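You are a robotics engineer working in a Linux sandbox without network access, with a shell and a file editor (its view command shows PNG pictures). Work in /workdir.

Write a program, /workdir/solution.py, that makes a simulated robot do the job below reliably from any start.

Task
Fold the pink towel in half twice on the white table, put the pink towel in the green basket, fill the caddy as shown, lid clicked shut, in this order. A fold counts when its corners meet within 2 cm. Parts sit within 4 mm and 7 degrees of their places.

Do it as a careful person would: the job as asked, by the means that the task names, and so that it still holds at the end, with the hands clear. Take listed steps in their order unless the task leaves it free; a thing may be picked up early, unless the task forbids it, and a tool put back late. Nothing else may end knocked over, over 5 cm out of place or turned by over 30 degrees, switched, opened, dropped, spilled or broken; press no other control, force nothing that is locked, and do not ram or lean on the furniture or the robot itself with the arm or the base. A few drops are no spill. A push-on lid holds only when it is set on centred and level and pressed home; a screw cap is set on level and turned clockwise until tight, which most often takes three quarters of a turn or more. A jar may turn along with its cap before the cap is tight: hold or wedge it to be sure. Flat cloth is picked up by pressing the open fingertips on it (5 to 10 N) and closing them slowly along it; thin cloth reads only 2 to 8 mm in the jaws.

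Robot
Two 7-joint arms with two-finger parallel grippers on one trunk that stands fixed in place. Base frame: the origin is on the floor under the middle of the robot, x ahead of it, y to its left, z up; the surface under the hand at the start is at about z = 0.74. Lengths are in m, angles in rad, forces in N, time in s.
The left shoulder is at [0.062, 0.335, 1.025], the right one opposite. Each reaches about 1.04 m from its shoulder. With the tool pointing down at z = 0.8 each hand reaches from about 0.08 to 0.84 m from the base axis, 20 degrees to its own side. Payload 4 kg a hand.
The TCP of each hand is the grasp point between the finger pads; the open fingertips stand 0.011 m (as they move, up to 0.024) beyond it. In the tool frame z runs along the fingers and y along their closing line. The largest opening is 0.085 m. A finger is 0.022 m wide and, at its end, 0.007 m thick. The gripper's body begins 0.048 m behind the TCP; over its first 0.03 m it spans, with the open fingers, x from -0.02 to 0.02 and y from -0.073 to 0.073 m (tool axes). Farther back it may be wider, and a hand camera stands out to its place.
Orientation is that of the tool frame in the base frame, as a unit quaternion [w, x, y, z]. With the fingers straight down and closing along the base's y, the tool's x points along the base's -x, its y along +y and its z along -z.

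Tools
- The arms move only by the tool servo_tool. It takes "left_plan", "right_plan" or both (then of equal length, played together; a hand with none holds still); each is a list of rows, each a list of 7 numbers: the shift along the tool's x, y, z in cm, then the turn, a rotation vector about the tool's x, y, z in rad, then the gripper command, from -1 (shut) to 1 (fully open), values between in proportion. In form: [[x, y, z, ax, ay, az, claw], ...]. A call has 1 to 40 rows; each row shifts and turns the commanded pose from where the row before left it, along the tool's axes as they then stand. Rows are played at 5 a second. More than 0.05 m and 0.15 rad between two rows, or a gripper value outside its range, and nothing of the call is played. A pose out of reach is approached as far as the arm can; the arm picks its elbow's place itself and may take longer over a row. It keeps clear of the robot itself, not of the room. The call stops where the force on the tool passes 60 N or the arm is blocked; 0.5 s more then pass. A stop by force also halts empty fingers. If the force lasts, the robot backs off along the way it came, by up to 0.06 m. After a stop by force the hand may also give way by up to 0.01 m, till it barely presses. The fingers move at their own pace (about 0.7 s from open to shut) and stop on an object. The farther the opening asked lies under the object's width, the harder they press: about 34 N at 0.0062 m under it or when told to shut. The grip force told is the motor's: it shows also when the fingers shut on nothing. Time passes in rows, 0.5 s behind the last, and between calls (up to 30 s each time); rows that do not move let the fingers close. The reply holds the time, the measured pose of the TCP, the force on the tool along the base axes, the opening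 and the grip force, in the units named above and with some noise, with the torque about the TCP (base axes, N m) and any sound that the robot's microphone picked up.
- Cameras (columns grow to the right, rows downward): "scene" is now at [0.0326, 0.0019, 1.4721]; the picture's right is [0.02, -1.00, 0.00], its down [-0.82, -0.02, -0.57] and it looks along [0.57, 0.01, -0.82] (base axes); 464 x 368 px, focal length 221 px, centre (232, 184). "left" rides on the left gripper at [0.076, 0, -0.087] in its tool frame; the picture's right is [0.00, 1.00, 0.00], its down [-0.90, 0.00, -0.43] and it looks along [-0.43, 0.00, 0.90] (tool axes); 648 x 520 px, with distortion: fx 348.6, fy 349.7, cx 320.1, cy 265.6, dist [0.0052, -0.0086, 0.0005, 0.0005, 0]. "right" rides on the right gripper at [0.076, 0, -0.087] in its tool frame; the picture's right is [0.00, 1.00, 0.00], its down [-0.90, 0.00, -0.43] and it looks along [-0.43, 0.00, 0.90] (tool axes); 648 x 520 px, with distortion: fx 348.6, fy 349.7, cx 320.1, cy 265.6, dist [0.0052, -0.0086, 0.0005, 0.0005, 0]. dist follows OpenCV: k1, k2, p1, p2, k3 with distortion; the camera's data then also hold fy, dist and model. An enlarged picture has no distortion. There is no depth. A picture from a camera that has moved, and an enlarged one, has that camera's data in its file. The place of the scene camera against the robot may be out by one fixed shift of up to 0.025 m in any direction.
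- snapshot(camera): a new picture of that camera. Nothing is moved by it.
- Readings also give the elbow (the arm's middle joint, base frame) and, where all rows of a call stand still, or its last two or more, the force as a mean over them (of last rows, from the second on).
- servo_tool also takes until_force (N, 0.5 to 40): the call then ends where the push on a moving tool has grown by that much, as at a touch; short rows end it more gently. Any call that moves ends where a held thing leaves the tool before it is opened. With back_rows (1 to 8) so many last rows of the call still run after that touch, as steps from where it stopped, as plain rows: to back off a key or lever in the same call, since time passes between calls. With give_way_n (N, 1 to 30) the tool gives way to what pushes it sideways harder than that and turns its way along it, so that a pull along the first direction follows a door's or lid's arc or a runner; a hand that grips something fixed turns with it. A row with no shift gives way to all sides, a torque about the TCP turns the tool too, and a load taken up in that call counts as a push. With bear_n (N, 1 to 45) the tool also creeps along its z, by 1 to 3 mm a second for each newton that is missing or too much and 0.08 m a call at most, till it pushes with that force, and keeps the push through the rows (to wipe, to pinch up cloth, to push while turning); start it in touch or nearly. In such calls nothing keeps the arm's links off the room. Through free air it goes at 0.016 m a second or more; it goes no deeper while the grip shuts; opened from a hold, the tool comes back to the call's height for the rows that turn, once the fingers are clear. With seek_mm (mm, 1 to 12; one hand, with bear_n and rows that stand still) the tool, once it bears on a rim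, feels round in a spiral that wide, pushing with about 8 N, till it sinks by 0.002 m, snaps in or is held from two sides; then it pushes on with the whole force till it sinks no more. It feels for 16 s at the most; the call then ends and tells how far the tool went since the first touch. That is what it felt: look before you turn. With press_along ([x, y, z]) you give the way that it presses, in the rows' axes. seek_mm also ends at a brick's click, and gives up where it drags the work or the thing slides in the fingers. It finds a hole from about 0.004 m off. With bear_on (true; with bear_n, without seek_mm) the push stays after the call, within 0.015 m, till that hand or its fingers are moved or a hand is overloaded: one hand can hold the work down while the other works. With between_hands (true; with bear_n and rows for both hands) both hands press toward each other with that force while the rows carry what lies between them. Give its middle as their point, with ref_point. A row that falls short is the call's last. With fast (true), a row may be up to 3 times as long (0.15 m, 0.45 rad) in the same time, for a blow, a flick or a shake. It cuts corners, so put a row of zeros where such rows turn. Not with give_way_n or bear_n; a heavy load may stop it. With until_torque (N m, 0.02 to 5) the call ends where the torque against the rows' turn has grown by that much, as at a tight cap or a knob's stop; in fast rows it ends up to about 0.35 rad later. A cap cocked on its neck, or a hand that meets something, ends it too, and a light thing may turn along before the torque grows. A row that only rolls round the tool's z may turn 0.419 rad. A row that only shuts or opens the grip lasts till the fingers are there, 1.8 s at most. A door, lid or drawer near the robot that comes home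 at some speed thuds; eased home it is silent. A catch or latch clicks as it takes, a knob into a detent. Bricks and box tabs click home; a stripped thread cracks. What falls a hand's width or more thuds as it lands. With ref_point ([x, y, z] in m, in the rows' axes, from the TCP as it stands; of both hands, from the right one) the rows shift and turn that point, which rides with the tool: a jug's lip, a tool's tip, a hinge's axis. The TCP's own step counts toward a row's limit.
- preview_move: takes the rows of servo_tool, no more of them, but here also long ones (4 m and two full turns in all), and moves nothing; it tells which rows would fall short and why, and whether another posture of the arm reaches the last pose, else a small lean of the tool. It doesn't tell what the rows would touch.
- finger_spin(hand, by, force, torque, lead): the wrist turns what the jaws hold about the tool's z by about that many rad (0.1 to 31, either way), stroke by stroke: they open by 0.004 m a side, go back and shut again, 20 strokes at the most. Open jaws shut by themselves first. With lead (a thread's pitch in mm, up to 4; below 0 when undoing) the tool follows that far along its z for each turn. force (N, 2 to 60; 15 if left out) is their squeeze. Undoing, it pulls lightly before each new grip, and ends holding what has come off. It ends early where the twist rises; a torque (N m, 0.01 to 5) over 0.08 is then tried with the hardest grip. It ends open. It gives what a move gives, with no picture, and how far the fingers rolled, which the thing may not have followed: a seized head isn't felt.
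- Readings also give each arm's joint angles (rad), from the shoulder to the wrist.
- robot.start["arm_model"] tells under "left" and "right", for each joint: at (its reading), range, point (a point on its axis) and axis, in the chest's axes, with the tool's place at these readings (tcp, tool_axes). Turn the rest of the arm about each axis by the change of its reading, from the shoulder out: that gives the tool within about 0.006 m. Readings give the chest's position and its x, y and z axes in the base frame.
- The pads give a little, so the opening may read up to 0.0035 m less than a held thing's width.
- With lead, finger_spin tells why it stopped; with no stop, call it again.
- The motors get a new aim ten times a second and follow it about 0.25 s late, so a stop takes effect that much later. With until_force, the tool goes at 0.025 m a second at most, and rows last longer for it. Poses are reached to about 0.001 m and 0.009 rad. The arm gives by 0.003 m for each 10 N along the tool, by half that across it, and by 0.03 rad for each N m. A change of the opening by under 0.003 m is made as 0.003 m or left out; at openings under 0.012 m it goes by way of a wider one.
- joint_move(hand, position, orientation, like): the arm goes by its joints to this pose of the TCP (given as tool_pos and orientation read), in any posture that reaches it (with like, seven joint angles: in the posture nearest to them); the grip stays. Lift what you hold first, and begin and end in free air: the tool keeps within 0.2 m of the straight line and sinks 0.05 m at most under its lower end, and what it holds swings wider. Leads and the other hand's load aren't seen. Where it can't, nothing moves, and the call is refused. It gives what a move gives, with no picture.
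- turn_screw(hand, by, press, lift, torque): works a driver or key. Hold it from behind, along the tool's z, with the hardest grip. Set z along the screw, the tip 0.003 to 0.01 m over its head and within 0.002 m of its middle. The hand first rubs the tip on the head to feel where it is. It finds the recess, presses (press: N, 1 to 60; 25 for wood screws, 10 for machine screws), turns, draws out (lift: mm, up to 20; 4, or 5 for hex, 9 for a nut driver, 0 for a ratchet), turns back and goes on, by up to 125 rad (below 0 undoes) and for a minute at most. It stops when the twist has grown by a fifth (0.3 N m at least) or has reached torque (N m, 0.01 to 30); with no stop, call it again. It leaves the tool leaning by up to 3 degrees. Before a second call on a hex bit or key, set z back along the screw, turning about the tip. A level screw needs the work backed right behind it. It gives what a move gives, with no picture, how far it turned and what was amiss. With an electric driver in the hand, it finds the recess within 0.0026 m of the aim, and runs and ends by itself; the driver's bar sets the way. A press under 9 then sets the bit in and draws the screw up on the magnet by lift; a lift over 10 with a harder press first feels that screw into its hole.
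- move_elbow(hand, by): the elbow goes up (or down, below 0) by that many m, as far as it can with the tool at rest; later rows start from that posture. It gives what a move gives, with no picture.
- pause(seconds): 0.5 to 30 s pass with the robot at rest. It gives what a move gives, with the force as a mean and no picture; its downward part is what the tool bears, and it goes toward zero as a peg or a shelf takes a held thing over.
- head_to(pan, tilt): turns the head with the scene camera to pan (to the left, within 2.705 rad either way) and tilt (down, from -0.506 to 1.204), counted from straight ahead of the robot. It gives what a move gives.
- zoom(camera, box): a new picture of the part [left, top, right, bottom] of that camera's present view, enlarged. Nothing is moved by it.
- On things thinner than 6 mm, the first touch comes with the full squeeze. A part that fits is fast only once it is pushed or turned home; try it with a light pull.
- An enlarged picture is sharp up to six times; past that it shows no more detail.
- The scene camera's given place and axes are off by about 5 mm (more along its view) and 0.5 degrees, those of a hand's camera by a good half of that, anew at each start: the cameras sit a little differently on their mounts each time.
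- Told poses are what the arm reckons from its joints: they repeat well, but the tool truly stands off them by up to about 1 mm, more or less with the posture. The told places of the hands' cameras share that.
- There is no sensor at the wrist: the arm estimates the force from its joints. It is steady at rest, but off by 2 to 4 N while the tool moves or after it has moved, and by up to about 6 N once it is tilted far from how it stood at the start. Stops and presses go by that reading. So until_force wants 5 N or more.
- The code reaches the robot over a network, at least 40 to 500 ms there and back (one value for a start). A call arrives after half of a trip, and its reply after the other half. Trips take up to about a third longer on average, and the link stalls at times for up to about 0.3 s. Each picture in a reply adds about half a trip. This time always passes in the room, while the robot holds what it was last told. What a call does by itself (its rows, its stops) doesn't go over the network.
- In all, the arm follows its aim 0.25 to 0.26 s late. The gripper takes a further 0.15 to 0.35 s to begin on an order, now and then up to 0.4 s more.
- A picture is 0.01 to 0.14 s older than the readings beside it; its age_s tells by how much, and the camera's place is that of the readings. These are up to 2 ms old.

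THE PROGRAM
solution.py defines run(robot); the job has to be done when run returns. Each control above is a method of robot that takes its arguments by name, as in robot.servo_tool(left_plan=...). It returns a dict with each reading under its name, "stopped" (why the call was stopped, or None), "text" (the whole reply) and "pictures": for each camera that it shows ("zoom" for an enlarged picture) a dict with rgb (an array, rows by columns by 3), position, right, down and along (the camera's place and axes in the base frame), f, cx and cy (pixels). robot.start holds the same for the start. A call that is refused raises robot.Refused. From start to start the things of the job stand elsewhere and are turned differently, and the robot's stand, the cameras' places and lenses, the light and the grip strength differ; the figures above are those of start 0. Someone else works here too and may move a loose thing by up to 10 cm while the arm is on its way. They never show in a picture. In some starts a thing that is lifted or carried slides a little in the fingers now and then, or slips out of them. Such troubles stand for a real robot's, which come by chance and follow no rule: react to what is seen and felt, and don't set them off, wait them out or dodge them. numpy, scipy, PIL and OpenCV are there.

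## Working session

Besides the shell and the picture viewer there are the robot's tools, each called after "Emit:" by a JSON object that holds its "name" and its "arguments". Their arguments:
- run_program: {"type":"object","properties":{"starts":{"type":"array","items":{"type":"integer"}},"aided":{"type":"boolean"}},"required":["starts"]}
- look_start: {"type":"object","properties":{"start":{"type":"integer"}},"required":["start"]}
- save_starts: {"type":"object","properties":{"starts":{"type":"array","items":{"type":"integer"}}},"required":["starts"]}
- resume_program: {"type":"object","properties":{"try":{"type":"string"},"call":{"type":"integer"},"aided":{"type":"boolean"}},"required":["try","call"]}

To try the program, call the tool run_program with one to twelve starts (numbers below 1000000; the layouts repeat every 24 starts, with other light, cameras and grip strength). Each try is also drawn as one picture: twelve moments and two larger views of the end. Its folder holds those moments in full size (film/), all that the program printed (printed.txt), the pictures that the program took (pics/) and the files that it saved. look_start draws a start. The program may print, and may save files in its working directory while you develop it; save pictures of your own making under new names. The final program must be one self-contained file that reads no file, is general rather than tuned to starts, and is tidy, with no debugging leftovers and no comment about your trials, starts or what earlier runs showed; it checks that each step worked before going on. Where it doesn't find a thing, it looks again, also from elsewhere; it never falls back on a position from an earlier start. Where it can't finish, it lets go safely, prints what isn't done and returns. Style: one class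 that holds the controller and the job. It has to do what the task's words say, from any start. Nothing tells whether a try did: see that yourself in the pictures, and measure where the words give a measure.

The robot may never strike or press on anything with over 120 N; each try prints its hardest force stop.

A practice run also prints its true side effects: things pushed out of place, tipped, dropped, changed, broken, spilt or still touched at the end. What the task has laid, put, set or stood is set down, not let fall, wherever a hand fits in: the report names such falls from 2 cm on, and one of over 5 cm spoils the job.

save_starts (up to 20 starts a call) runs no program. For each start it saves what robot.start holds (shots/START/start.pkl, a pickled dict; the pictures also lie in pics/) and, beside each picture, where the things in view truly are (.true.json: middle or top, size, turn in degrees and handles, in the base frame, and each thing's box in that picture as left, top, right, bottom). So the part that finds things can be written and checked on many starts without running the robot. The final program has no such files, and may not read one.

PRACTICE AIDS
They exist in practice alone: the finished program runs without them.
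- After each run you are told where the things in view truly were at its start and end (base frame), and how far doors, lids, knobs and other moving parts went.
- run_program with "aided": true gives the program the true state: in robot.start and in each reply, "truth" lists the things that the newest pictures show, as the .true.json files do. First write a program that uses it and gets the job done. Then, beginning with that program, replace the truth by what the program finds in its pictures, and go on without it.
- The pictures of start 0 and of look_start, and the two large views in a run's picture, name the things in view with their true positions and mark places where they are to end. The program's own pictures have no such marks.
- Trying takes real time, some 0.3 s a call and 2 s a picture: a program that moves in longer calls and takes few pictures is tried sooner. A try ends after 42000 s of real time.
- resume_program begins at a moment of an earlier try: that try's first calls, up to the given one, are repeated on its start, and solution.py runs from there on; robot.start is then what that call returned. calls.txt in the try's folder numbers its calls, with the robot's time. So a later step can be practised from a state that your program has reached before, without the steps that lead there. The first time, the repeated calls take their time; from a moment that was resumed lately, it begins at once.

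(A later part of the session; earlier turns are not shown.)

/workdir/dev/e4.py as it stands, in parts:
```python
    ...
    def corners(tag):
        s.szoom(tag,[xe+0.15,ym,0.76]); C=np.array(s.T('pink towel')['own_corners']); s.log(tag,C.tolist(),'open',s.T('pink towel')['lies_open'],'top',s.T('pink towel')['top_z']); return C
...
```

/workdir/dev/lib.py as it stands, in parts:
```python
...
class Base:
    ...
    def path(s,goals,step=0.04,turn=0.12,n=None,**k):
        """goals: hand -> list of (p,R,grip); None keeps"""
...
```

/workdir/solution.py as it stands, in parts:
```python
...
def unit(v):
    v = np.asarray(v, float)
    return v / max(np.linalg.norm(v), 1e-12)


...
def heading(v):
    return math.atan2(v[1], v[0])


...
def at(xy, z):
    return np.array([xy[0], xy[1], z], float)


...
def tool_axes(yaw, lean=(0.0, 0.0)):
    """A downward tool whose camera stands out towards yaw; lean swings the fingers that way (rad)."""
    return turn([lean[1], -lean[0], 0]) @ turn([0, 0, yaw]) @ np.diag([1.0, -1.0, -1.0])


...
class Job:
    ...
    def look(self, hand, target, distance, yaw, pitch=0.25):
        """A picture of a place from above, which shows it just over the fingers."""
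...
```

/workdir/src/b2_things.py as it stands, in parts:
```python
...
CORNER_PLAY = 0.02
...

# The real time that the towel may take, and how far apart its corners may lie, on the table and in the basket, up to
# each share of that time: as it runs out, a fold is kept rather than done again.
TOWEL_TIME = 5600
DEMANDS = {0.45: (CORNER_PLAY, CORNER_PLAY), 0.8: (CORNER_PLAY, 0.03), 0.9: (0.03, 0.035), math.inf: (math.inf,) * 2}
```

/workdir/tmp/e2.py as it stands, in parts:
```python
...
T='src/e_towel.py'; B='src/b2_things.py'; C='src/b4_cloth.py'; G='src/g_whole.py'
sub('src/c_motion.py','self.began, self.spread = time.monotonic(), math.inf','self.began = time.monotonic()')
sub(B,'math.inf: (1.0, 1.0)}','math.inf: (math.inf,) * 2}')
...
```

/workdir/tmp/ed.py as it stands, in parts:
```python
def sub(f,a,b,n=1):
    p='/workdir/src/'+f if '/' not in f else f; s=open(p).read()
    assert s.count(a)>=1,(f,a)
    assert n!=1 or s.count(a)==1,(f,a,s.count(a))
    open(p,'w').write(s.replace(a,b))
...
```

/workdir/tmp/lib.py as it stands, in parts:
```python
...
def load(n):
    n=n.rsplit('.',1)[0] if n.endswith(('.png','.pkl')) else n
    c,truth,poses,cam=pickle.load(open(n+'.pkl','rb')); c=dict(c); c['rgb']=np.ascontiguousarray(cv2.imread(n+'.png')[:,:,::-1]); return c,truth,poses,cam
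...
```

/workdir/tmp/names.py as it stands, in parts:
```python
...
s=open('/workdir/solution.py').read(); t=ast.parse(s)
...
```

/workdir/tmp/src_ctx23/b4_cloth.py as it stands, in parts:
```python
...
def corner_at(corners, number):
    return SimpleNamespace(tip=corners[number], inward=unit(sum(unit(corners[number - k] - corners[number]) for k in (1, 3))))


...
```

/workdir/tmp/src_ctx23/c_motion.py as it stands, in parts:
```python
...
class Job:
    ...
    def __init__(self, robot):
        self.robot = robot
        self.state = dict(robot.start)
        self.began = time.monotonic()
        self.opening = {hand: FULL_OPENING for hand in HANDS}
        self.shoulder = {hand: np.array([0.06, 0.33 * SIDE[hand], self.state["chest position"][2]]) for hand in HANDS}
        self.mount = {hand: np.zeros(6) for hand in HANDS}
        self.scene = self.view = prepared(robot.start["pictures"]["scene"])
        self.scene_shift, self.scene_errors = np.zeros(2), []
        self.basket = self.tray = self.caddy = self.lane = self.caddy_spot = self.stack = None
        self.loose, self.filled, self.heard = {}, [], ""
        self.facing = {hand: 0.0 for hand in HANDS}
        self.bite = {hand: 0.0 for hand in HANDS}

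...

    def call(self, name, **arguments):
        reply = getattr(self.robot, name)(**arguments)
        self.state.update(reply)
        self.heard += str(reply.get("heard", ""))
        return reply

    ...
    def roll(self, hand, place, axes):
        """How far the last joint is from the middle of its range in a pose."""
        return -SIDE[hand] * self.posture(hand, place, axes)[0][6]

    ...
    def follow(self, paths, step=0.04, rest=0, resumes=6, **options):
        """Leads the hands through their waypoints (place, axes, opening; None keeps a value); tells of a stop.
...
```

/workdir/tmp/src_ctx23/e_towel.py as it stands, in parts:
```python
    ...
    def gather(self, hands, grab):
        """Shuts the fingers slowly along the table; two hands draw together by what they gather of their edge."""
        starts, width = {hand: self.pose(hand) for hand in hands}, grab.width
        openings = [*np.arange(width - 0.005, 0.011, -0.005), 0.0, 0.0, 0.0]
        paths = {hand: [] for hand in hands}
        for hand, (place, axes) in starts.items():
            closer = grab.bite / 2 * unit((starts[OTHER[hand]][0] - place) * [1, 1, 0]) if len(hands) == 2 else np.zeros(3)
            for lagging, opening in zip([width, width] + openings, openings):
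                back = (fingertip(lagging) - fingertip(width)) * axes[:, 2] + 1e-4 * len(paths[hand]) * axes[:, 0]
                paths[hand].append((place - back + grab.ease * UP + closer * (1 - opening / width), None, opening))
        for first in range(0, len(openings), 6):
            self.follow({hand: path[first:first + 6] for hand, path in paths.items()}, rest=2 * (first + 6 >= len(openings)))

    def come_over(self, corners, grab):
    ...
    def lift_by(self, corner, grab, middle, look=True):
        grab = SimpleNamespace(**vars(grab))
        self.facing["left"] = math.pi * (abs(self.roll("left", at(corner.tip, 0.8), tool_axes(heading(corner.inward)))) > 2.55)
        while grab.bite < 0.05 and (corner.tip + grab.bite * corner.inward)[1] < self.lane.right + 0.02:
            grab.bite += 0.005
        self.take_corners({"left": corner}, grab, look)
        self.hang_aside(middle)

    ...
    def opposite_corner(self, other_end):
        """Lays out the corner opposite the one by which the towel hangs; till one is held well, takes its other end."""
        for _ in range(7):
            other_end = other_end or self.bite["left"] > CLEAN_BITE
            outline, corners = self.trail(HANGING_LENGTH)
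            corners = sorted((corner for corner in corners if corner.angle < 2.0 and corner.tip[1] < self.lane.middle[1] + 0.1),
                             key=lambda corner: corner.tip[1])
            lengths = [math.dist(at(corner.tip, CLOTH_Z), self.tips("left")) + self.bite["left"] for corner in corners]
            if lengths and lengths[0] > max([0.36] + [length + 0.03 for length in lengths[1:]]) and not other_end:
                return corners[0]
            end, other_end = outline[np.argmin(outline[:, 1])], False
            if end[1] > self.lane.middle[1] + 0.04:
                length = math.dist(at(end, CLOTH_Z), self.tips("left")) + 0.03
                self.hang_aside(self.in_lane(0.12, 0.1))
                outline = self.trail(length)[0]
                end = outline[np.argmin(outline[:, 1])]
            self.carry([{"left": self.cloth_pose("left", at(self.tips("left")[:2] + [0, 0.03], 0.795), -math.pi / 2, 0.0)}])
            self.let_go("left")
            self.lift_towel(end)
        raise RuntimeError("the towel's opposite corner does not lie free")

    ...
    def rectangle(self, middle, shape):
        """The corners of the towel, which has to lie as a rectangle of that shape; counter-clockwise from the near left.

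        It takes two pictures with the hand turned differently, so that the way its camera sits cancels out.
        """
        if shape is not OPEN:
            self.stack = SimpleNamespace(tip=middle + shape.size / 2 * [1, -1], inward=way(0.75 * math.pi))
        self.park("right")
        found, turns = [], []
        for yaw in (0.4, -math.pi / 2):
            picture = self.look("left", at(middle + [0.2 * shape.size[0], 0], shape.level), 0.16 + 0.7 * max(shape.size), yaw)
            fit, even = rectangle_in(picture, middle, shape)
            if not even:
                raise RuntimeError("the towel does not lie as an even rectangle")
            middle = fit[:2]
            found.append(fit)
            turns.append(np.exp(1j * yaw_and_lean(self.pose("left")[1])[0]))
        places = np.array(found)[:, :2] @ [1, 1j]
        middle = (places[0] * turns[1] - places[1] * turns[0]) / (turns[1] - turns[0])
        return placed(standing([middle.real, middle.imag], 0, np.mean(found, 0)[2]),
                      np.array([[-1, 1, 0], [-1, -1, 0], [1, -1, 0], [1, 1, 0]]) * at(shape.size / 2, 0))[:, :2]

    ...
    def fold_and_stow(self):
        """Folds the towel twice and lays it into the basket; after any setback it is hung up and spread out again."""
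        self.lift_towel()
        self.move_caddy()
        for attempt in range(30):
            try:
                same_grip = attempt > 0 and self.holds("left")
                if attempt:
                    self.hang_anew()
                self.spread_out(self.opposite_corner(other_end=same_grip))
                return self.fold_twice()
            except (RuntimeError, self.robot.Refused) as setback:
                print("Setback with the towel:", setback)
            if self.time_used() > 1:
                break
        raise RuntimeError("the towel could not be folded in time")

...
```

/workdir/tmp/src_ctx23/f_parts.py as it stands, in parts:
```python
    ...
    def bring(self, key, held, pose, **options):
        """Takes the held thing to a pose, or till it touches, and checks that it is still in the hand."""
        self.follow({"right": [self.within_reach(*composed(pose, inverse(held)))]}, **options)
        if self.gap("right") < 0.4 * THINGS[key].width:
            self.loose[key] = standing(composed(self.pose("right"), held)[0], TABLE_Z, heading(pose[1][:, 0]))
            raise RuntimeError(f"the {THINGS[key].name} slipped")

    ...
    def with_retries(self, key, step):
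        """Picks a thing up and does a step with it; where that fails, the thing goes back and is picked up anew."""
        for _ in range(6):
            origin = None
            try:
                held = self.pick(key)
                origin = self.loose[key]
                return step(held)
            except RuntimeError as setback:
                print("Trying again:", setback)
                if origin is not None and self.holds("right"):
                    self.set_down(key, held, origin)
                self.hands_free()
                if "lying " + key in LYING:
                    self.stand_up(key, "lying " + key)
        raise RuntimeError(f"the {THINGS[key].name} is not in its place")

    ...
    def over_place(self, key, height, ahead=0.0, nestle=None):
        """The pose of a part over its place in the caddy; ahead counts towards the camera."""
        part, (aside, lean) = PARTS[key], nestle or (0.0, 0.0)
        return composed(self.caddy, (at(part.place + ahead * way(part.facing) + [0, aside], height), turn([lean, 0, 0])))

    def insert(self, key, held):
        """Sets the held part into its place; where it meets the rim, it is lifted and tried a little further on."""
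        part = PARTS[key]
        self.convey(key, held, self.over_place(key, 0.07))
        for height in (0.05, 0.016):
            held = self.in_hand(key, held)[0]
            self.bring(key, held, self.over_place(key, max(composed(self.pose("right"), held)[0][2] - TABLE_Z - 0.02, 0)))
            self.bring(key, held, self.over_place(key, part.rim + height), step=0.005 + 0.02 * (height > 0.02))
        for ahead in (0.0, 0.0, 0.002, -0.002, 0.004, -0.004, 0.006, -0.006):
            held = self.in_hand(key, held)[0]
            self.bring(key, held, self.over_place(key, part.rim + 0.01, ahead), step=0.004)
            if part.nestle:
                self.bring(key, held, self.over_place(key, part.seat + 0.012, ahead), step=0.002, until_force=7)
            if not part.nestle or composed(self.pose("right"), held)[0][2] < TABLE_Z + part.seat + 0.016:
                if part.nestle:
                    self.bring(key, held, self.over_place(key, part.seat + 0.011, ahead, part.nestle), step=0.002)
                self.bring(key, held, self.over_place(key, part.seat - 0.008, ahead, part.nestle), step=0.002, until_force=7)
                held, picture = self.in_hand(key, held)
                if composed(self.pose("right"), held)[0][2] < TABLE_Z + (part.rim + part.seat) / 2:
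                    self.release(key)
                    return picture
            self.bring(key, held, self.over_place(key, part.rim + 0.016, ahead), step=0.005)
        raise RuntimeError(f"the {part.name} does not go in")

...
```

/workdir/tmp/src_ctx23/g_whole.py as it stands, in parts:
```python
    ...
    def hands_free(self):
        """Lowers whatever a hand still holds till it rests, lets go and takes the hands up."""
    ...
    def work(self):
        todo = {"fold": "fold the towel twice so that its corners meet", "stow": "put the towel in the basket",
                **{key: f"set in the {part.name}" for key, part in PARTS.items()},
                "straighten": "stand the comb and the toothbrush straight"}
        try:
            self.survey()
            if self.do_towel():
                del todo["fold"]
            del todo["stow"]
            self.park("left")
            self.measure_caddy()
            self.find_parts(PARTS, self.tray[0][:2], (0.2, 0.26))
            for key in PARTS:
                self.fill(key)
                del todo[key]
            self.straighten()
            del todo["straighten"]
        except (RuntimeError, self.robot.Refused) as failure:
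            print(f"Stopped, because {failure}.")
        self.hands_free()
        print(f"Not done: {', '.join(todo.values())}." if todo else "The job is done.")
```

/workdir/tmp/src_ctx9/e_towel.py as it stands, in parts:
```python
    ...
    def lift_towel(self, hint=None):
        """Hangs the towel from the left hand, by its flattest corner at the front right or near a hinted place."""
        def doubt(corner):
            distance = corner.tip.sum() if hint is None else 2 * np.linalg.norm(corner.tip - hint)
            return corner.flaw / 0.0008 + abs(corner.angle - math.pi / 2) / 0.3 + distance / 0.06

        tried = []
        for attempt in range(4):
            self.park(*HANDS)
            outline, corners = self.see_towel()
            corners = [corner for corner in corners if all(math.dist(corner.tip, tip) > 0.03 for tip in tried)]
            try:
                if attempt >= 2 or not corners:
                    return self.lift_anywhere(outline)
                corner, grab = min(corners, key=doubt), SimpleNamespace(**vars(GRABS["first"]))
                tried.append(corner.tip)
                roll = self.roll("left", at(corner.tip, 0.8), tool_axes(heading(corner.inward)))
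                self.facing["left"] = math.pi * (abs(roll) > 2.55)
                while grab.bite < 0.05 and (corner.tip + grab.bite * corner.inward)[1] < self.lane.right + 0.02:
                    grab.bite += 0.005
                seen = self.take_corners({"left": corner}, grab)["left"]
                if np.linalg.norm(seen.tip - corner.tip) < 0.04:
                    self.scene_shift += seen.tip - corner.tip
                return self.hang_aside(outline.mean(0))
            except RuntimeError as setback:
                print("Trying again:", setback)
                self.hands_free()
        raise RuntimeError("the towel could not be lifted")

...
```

```bash
cd /workdir; cat tmp/ed.py; cat tmp/names.py; awk 'length>124{print FILENAME": "FNR": "length}' src/*.py
```

```text
def sub(f,a,b,n=1):
    p='/workdir/src/'+f if '/' not in f else f; s=open(p).read()
    assert s.count(a)>=1,(f,a)
    assert n!=1 or s.count(a)==1,(f,a,s.count(a))
    open(p,'w').write(s.replace(a,b))
def method(f,name,new):
    import re
    p='/workdir/src/'+f if '/' not in f else f; s=open(p).read()
    m=re.search(r'^( *)def '+name+r'\(',s,re.M); ind=m[1]
    o=s.index('\n',m.end())+1
    e=re.search(r'^ {0,%d}[^ \n]'%len(ind),s[o:],re.M)
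    end=o+e.start() if e else len(s)
    tail=s[m.start():end]; trail=tail[len(tail.rstrip('\n')):]
    open(p,'w').write(s[:m.start()]+(new.strip('\n')+trail if new.strip() else '')+s[end:])
import ast,sys,builtins,re
s=open('/workdir/solution.py').read(); t=ast.parse(s)
defs=set(dir(builtins))
for n in ast.walk(t):
    if isinstance(n,(ast.FunctionDef,ast.ClassDef)): defs.add(n.name)
    elif isinstance(n,ast.Name) and isinstance(n.ctx,ast.Store): defs.add(n.id)
    elif isinstance(n,ast.arg): defs.add(n.arg)
    elif isinstance(n,ast.alias): defs.add((n.asname or n.name).split('.')[0])
    elif isinstance(n,ast.ExceptHandler) and n.name: defs.add(n.name)
used={n.id for n in ast.walk(t) if isinstance(n,ast.Name) and isinstance(n.ctx,ast.Load)}
print('undefined',used-defs)
meth={n.name for c in t.body if isinstance(c,ast.ClassDef) for n in c.body if isinstance(n,ast.FunctionDef)}
st={n.attr for n in ast.walk(t) if isinstance(n,ast.Attribute) and isinstance(n.ctx,ast.Store)}
ld={n.attr for n in ast.walk(t) if isinstance(n,ast.Attribute) and isinstance(n.ctx,ast.Load) and isinstance(n.value,ast.Name) and n.value.id in('self','s')}
print('unknown attrs',ld-meth-st)
top={n.name for n in t.body if isinstance(n,ast.FunctionDef)}|{x.id for n in t.body if isinstance(n,ast.Assign) for x in n.targets if isinstance(x,ast.Name)}
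print('unused',top-used-{'run'},meth-ld-{'__init__'})
src/b4_cloth.py: 115: 126
src/e_towel.py: 79: 125
src/e_towel.py: 150: 127
src/e_towel.py: 177: 128
src/e_towel.py: 288: 126
src/f_parts.py: 314: 125
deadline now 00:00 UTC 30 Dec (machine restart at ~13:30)
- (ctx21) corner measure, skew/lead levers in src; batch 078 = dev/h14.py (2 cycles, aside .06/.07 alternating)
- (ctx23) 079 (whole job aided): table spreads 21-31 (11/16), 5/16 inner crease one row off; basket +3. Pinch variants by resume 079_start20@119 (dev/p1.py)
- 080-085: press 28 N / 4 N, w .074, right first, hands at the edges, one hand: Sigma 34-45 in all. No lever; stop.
```

```bash
cd /workdir; grep -H -E "FINAL (comb|brush)" runs/0[6-9]*/log.txt | cut -c1-200; echo; grep -H -E "stands_straight" runs/079*/log.txt | cut -c1-200; ls -la runs/079_start1/pics | head -5; python3 - <<'E'
import glob,pickle,re,numpy as np,math
for d in sorted(glob.glob('runs/079_start*')):
    fs=sorted(glob.glob(d+'/my/*.pkl'),key=lambda f:int(re.search(r'/(\d+)_[^/]*$',f)[1]))
    for f in fs[::-1][:1]:
        p,t,poses,cam=pickle.load(open(f,'rb'))
        T={x['name']:x for x in t} if isinstance(t,list) else t
        if 'wash caddy' not in T: print(d,list(T)); continue
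        c=T['wash caddy']; yaw=(math.radians(c['yaw'])+math.pi)%math.pi-math.pi
        R=np.array([[math.cos(yaw),-math.sin(yaw)],[math.sin(yaw),math.cos(yaw)]])
        print(d,f.split('/')[-1],c['yaw'])
        for k,v in T.items():
            if 'centre' in v and k!='wash caddy' and math.dist(v['centre'][:2],c['centre'][:2])<.15: print('   ',k,((np.array(v['centre'][:2])-c['centre'][:2])@R*1000).round(1),v['centre'][2],v.get('tilt'))
E
```

```text
runs/073_start0/log.txt:[526 1195s r6282]  FINAL comb err[7.9 -0.2 0] yaw-0 tilt0.0/6
runs/073_start0/log.txt:[526 1195s r6282]  FINAL brush err[5.4 -0.4 0] yaw-0 tilt0.0/3
runs/073_start17/log.txt:[442 869s r4464]  FINAL comb err[0 0.1 0] yaw-0 tilt0.0/1
runs/073_start17/log.txt:[442 869s r4464]  FINAL brush err[11.5 3 1] yaw1 tilt0.0/8
runs/073_start18/log.txt:[546 1182s r5866]  FINAL comb err[1.5 0.8 0] yaw0 tilt0.0/0
runs/073_start18/log.txt:[546 1182s r5866]  FINAL brush err[9 -0.9 0] yaw0 tilt0.0/5
runs/073_start19/log.txt:[537 1229s r7525]  FINAL comb err[-0.9 -0 0] yaw0 tilt0.0/1
runs/073_start19/log.txt:[537 1229s r7525]  FINAL brush err[5.6 1.4 0] yaw-2 tilt0.0/2
runs/073_start2/log.txt:[534 1162s r6889]  FINAL comb err[1.7 -1.9 0] yaw-1 tilt0.0/1
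runs/073_start2/log.txt:[534 1162s r6889]  FINAL brush err[2.2 -1.2 0] yaw-1 tilt0.0/0
runs/073_start22/log.txt:[527 1019s r4719]  FINAL comb err[1 -0.6 0] yaw-0 tilt0.0/1
runs/073_start22/log.txt:[527 1019s r4719]  FINAL brush err[7.5 1.3 0] yaw-0 tilt0.0/3
runs/077_start13/log.txt:[330 622s r1510]  FINAL comb err[-2 0 0] yaw0 tilt0.0/2
runs/077_start13/log.txt:[330 622s r1510]  FINAL brush err[2.5 -0.3 0] yaw0 tilt0.0/0
runs/077_start19/log.txt:[285 495s r1319]  FINAL comb err[-3 -1 0] yaw0 tilt0.0/2
runs/077_start19/log.txt:[285 495s r1319]  FINAL brush err[1.5 -0.3 0] yaw0 tilt0.0/0
runs/077_start22/log.txt:[491 854s r2183]  FINAL comb err[-3 1 0] yaw0 tilt0.0/2
runs/077_start22/log.txt:[491 854s r2183]  FINAL brush err[1.5 -0.3 0] yaw0 tilt0.0/0
runs/077_start43/log.txt:[357 612s r1631]  FINAL comb err[-3 0 0] yaw0 tilt0.0/2
runs/077_start43/log.txt:[357 612s r1631]  FINAL brush err[1.5 0.7 0] yaw0 tilt0.0/0
runs/077_start5/log.txt:[309 574s r1529]  FINAL comb err[-3 -1 0] yaw0 tilt0.0/3
runs/077_start5/log.txt:[309 574s r1529]  FINAL brush err[2.5 -0.3 0] yaw0 tilt0.0/0

total 59992
drwxr-xr-x 2 agent agent  12288 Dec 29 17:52 .
drwxr-xr-x 5 agent agent   4096 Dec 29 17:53 ..
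-rw-r--r-- 1 agent agent    274 Jan  1  1970 000_left.json
-rw-r--r-- 1 agent agent 453812 Jan  1  1970 000_left.png
runs/079_start1 586_g.pkl -89.0
    blue soap dish [-71.    1.2] 0.78 0
    yellow soap [-71.    1.2] 0.787 0
    red tooth mug [10.   0.8] 0.79 0
    toothpaste tube [64.  -1.1] 0.808 0
    wooden comb [102.4  23.2] 0.821 2
    orange toothbrush [103.6 -21.8] 0.835 0
    soap dish lid [-71.    1.2] 0.795 0
runs/079_start10 368_g.pkl -90.0
runs/079_start11 567_g.pkl -90.0
    blue soap dish [-71.   1.] 0.78 0
    yellow soap [-71.   1.] 0.787 0
    red tooth mug [10.  1.] 0.79 0
    toothpaste tube [64.  1.] 0.808 0
    wooden comb [102.  23.] 0.821 2
    orange toothbrush [104. -22.] 0.835 0
    soap dish lid [-71.   1.] 0.795 0
runs/079_start14 636_g.pkl -90.0
    blue soap dish [-72.   1.] 0.78 0
    yellow soap [-72.   1.] 0.787 0
    red tooth mug [ 9. -0.] 0.79 0
    toothpaste tube [63. -0.] 0.808 0
    wooden comb [102.  24.] 0.821 2
    orange toothbrush [102. -21.] 0.835 0
    soap dish lid [-72.   1.] 0.795 0
runs/079_start20 556_g.pkl -90.0
    blue soap dish [-72.   1.] 0.78 0
    yellow soap [-72.   1.] 0.787 0
runs/079_start6 470_g.pkl -90.0
runs/079_start7 583_g.pkl -90.0
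    blue soap dish [-71.   1.] 0.78 0
    yellow soap [-71.   1.] 0.787 0
    red tooth mug [ 9. -0.] 0.79 0
    toothpaste tube [65.  1.] 0.808 0
    wooden comb [103.  23.] 0.821 2
    orange toothbrush [103. -22.] 0.835 0
    soap dish lid [-71.   1.] 0.795 0
runs/079_start8 663_g.pkl -90.0
    blue soap dish [-71.   1.] 0.78 0
    yellow soap [-72.   1.] 0.787 0
    red tooth mug [9. 1.] 0.79 0
    toothpaste tube [65. -1.] 0.808 0
    wooden comb [103.  23.] 0.821 2
    orange toothbrush [104. -22.] 0.835 0
    soap dish lid [-71.   1.] 0.795 0
```

```bash
cd /workdir; for s in 1 7 8 11 14 20 6 10; do echo "== $s"; grep -v -E "^\[" runs/079_start$s/printed.txt | cut -c1-110 | head -24; done; grep -H -E "put_in_basket|check_corners" runs/079_start*/log.txt | grep -v ">" | cut -c1-150 | head -50
```

```text
== 1
Setback with the towel: the towel does not lie as an even rectangle
The towel's corners lie 19 mm apart.
The towel's corners lie 25 mm apart.
Not done: fold the towel twice so that its corners meet.
== 7
The towel's corners lie 24 mm apart.
Setback with the towel: its corners do not meet
The towel's corners lie 26 mm apart.
The towel's corners lie 31 mm apart.
Not done: fold the towel twice so that its corners meet.
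== 8
Trying again: the towel's corner is gone
Trying again: the towel's corner is gone
The towel's corners lie 22 mm apart.
Setback with the towel: its corners do not meet
Setback with the towel: the towel slipped
The towel's corners lie 36 mm apart.
The towel's corners lie 44 mm apart.
Trying again: the soap did not stay between the fingers
Not done: fold the towel twice so that its corners meet.
== 11
Setback with the towel: the towel does not lie as an even rectangle
The towel's corners lie 21 mm apart.
The towel's corners lie 25 mm apart.
Not done: fold the towel twice so that its corners meet.
== 14
Setback with the towel: the towel does not lie as an even rectangle
The towel's corners lie 20 mm apart.
The towel's corners lie 24 mm apart.
Not done: fold the towel twice so that its corners meet.
== 20
The towel's corners lie 24 mm apart.
Setback with the towel: its corners do not meet
The towel's corners lie 32 mm apart.
Setback with the towel: its corners do not meet
The towel's corners lie 21 mm apart.
The towel's corners lie 28 mm apart.
END SystemError('enough')
== 6
Trying again: the caddy did not stay between the fingers
Setback with the towel: the towel slipped
The towel's corners lie 27 mm apart.
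Setback with the towel: its corners do not meet
Setback with the towel: the towel does not lie as an even rectangle
Trying again: the towel slipped
Trying again: the towel slipped
END SystemError('enough')
== 10
Setback with the towel: the towel does not lie as an even rectangle
Trying again: the towel slipped
Setback with the towel: the towel does not lie as an even rectangle
Setback with the towel: the towel does not lie as an even rectangle
Stopped, because the towel could not be folded in time.
Not done: fold the towel twice so that its corners meet, put the towel in the basket, set in the soap dish, se
runs/079_start20/log.txt:[156 395s r1955]  !! check_corners RuntimeError('its corners do not meet')
runs/079_start20/log.txt:[296 772s r4023]  !! check_corners RuntimeError('its corners do not meet')
runs/079_start6/log.txt:[210 537s r2848]  !! check_corners RuntimeError('its corners do not meet')
runs/079_start7/log.txt:[177 481s r2511]  !! check_corners RuntimeError('its corners do not meet')
runs/079_start8/log.txt:[228 533s r2794]  !! check_corners RuntimeError('its corners do not meet')
```

```bash
cd /workdir; cp -r src tmp/src_ctx24a; python3 - <<'E'
import sys; sys.path.insert(0,'tmp')
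from ed import sub, method
sub('b2_things.py','''# The real time that the towel may take, and how far apart its corners may lie, on the table and in the basket, up to
# each share of that time: as it runs out, a fold is kept rather than done again.
TOWEL_TIME = 5600
DEMANDS = {0.45: (CORNER_PLAY, CORNER_PLAY), 0.8: (CORNER_PLAY, 0.03), 0.9: (0.03, 0.035), math.inf: (math.inf,) * 2}''',
'''# The real time that the job and the towel may take, and how far apart the towel's corners may lie, on the table and in
# the basket, up to each share of its time: as that runs out, a wider fold is kept, and reported as not done.
JOB_TIME = 10800
TOWEL_TIME = 5600
DEMANDS = {0.3: (CORNER_PLAY, CORNER_PLAY), 0.55: (0.022, 0.03), 0.9: (0.028, 0.033), math.inf: (math.inf, math.inf)}''')
sub('c_motion.py','''        self.began = time.monotonic()
''','''        self.setbacks = (RuntimeError, ValueError, cv2.error, robot.Refused)
        self.began = time.monotonic()
        self.deadline = self.began + JOB_TIME
''')
sub('c_motion.py','''    def call(self, name, **arguments):
''','''    def call(self, name, **arguments):
        if time.monotonic() > self.deadline:
            self.deadline = math.inf
            raise TimeoutError("the time is up")
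''')
sub('e_towel.py','except (RuntimeError, self.robot.Refused) as setback:','except self.setbacks as setback:')
sub('e_towel.py','except RuntimeError as setback:','except self.setbacks as setback:')
sub('f_parts.py','except RuntimeError as setback:','except self.setbacks as setback:',n=2)
sub('g_whole.py','''        except (RuntimeError, self.robot.Refused) as failure:
            print(f"Stopped, because {failure}.")
        self.hands_free()
''','''        except (TimeoutError, *self.setbacks) as failure:
            print(f"Stopped, because {failure}.")
        self.deadline = math.inf
        try:
            self.hands_free()
        except self.setbacks as failure:
            print(f"The hands are not clear, because {failure}.")
''')
# long lines
sub('b4_cloth.py','''    return SimpleNamespace(tip=corners[number], inward=unit(sum(unit(corners[number - k] - corners[number]) for k in (1, 3))))''',
'''    tip = corners[number]
    return SimpleNamespace(tip=tip, inward=unit(sum(unit(corners[number - k] - tip) for k in (1, 3))))''')
sub('e_towel.py','''            self.follow({hand: path[first:first + 6] for hand, path in paths.items()}, rest=2 * (first + 6 >= len(openings)))''',
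'''            self.follow({hand: path[first:first + 6] for hand, path in paths.items()},
                        rest=2 * (first + 6 >= len(openings)))''')
sub('e_towel.py','''        self.facing["left"] = math.pi * (abs(self.roll("left", at(corner.tip, 0.8), tool_axes(heading(corner.inward)))) > 2.55)''',
'''        roll = self.roll("left", at(corner.tip, 0.8), tool_axes(heading(corner.inward)))
        self.facing["left"] = math.pi * (abs(roll) > 2.55)''')
sub('e_towel.py','''            corners = sorted((corner for corner in corners if corner.angle < 2.0 and corner.tip[1] < self.lane.middle[1] + 0.1),
                             key=lambda corner: corner.tip[1])''',
'''            corners = [corner for corner in corners if corner.angle < 2.0 and corner.tip[1] < self.lane.middle[1] + 0.1]
            corners.sort(key=lambda corner: corner.tip[1])''')
sub('e_towel.py','''            picture = self.look("left", at(middle + [0.2 * shape.size[0], 0], shape.level), 0.16 + 0.7 * max(shape.size), yaw)''',
'''            target = at(middle + [0.2 * shape.size[0], 0], shape.level)
            picture = self.look("left", target, 0.16 + 0.7 * max(shape.size), yaw)''')
sub('f_parts.py','''                self.bring(key, held, self.over_place(key, part.seat - 0.008, ahead, part.nestle), step=0.002, until_force=7)''',
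'''                self.bring(key, held, self.over_place(key, part.seat - 0.008, ahead, part.nestle),
                           step=0.002, until_force=7)''')
# blank lines between the files
for f,n in dict(a_head=2,b1_view=2,b2_things=2,b3_see=2,b4_cloth=2,c_motion=1,d_look=1,e_towel=1,f_parts=1,g_whole=2,z_run=0).items():
    p='src/%s.py'%f; s=open(p).read().strip('\n'); open(p,'w').write(s+'\n'*(n+1))
E
dev/build.sh; python3 tmp/names.py; awk 'length>124{print FILENAME": "FNR": "length}' solution.py; wc solution.py; python3 -m pycodestyle --max-line-length=125 solution.py 2>&1 | head; python3 -m pyflakes solution.py 2>&1 | head -5; grep -n -E "open\(|pickle|truth|import os|TAG" solution.py; tail -60 solution.py
```

```text
undefined set()
unknown attrs set()
unused set() {'work'}
  1894  12696 107511 solution.py
python3.13: No module named pycodestyle
python3.13: No module named pyflakes

    def straighten(self):
        """Sets the comb and the toothbrush in anew as long as one of them has been jolted by the other's going in."""
        for key in ("comb", "brush") * 2:
            if self.stands_straight(key):
                return
            self.filled.remove(key)
            self.fill(key)
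        raise RuntimeError("the comb and the toothbrush do not both stay straight")

    # ------------------------------------------------------------------ the whole job

    def hands_free(self):
        """Lowers whatever a hand still holds till it rests, lets go and takes the hands up."""
        for hand in HANDS:
            if self.holds(hand):
                self.shift(hand, (CLOTH_Z + 0.02 - self.tips(hand)[2]) * UP, step=0.005, until_force=8)
            if self.opening[hand] == 0:
                self.move(hand, opening=min(self.gap(hand) + 0.03, FULL_OPENING), rest=1)
        self.rise(*HANDS)

    def do_towel(self):
        """Folds and stows the towel in a lane that is cleared for it; tells whether its corners meet."""
        slid = self.clear_lane()
        try:
            return self.fold_and_stow() <= CORNER_PLAY
        finally:
            self.hands_free()
            if slid > 0.03:
                self.slide_basket(-slid)

    def work(self):
        todo = {"fold": "fold the towel twice so that its corners meet", "stow": "put the towel in the basket",
                **{key: f"set in the {part.name}" for key, part in PARTS.items()},
                "straighten": "stand the comb and the toothbrush straight"}
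        try:
            self.survey()
            if self.do_towel():
                del todo["fold"]
            del todo["stow"]
            self.park("left")
            self.measure_caddy()
            self.find_parts(PARTS, self.tray[0][:2], (0.2, 0.26))
            for key in PARTS:
                self.fill(key)
                del todo[key]
            self.straighten()
            del todo["straighten"]
        except (TimeoutError, *self.setbacks) as failure:
            print(f"Stopped, because {failure}.")
        self.deadline = math.inf
        try:
            self.hands_free()
        except self.setbacks as failure:
            print(f"The hands are not clear, because {failure}.")
        print(f"Not done: {', '.join(todo.values())}." if todo else "The job is done.")


def run(robot):
    Job(robot).work()
```

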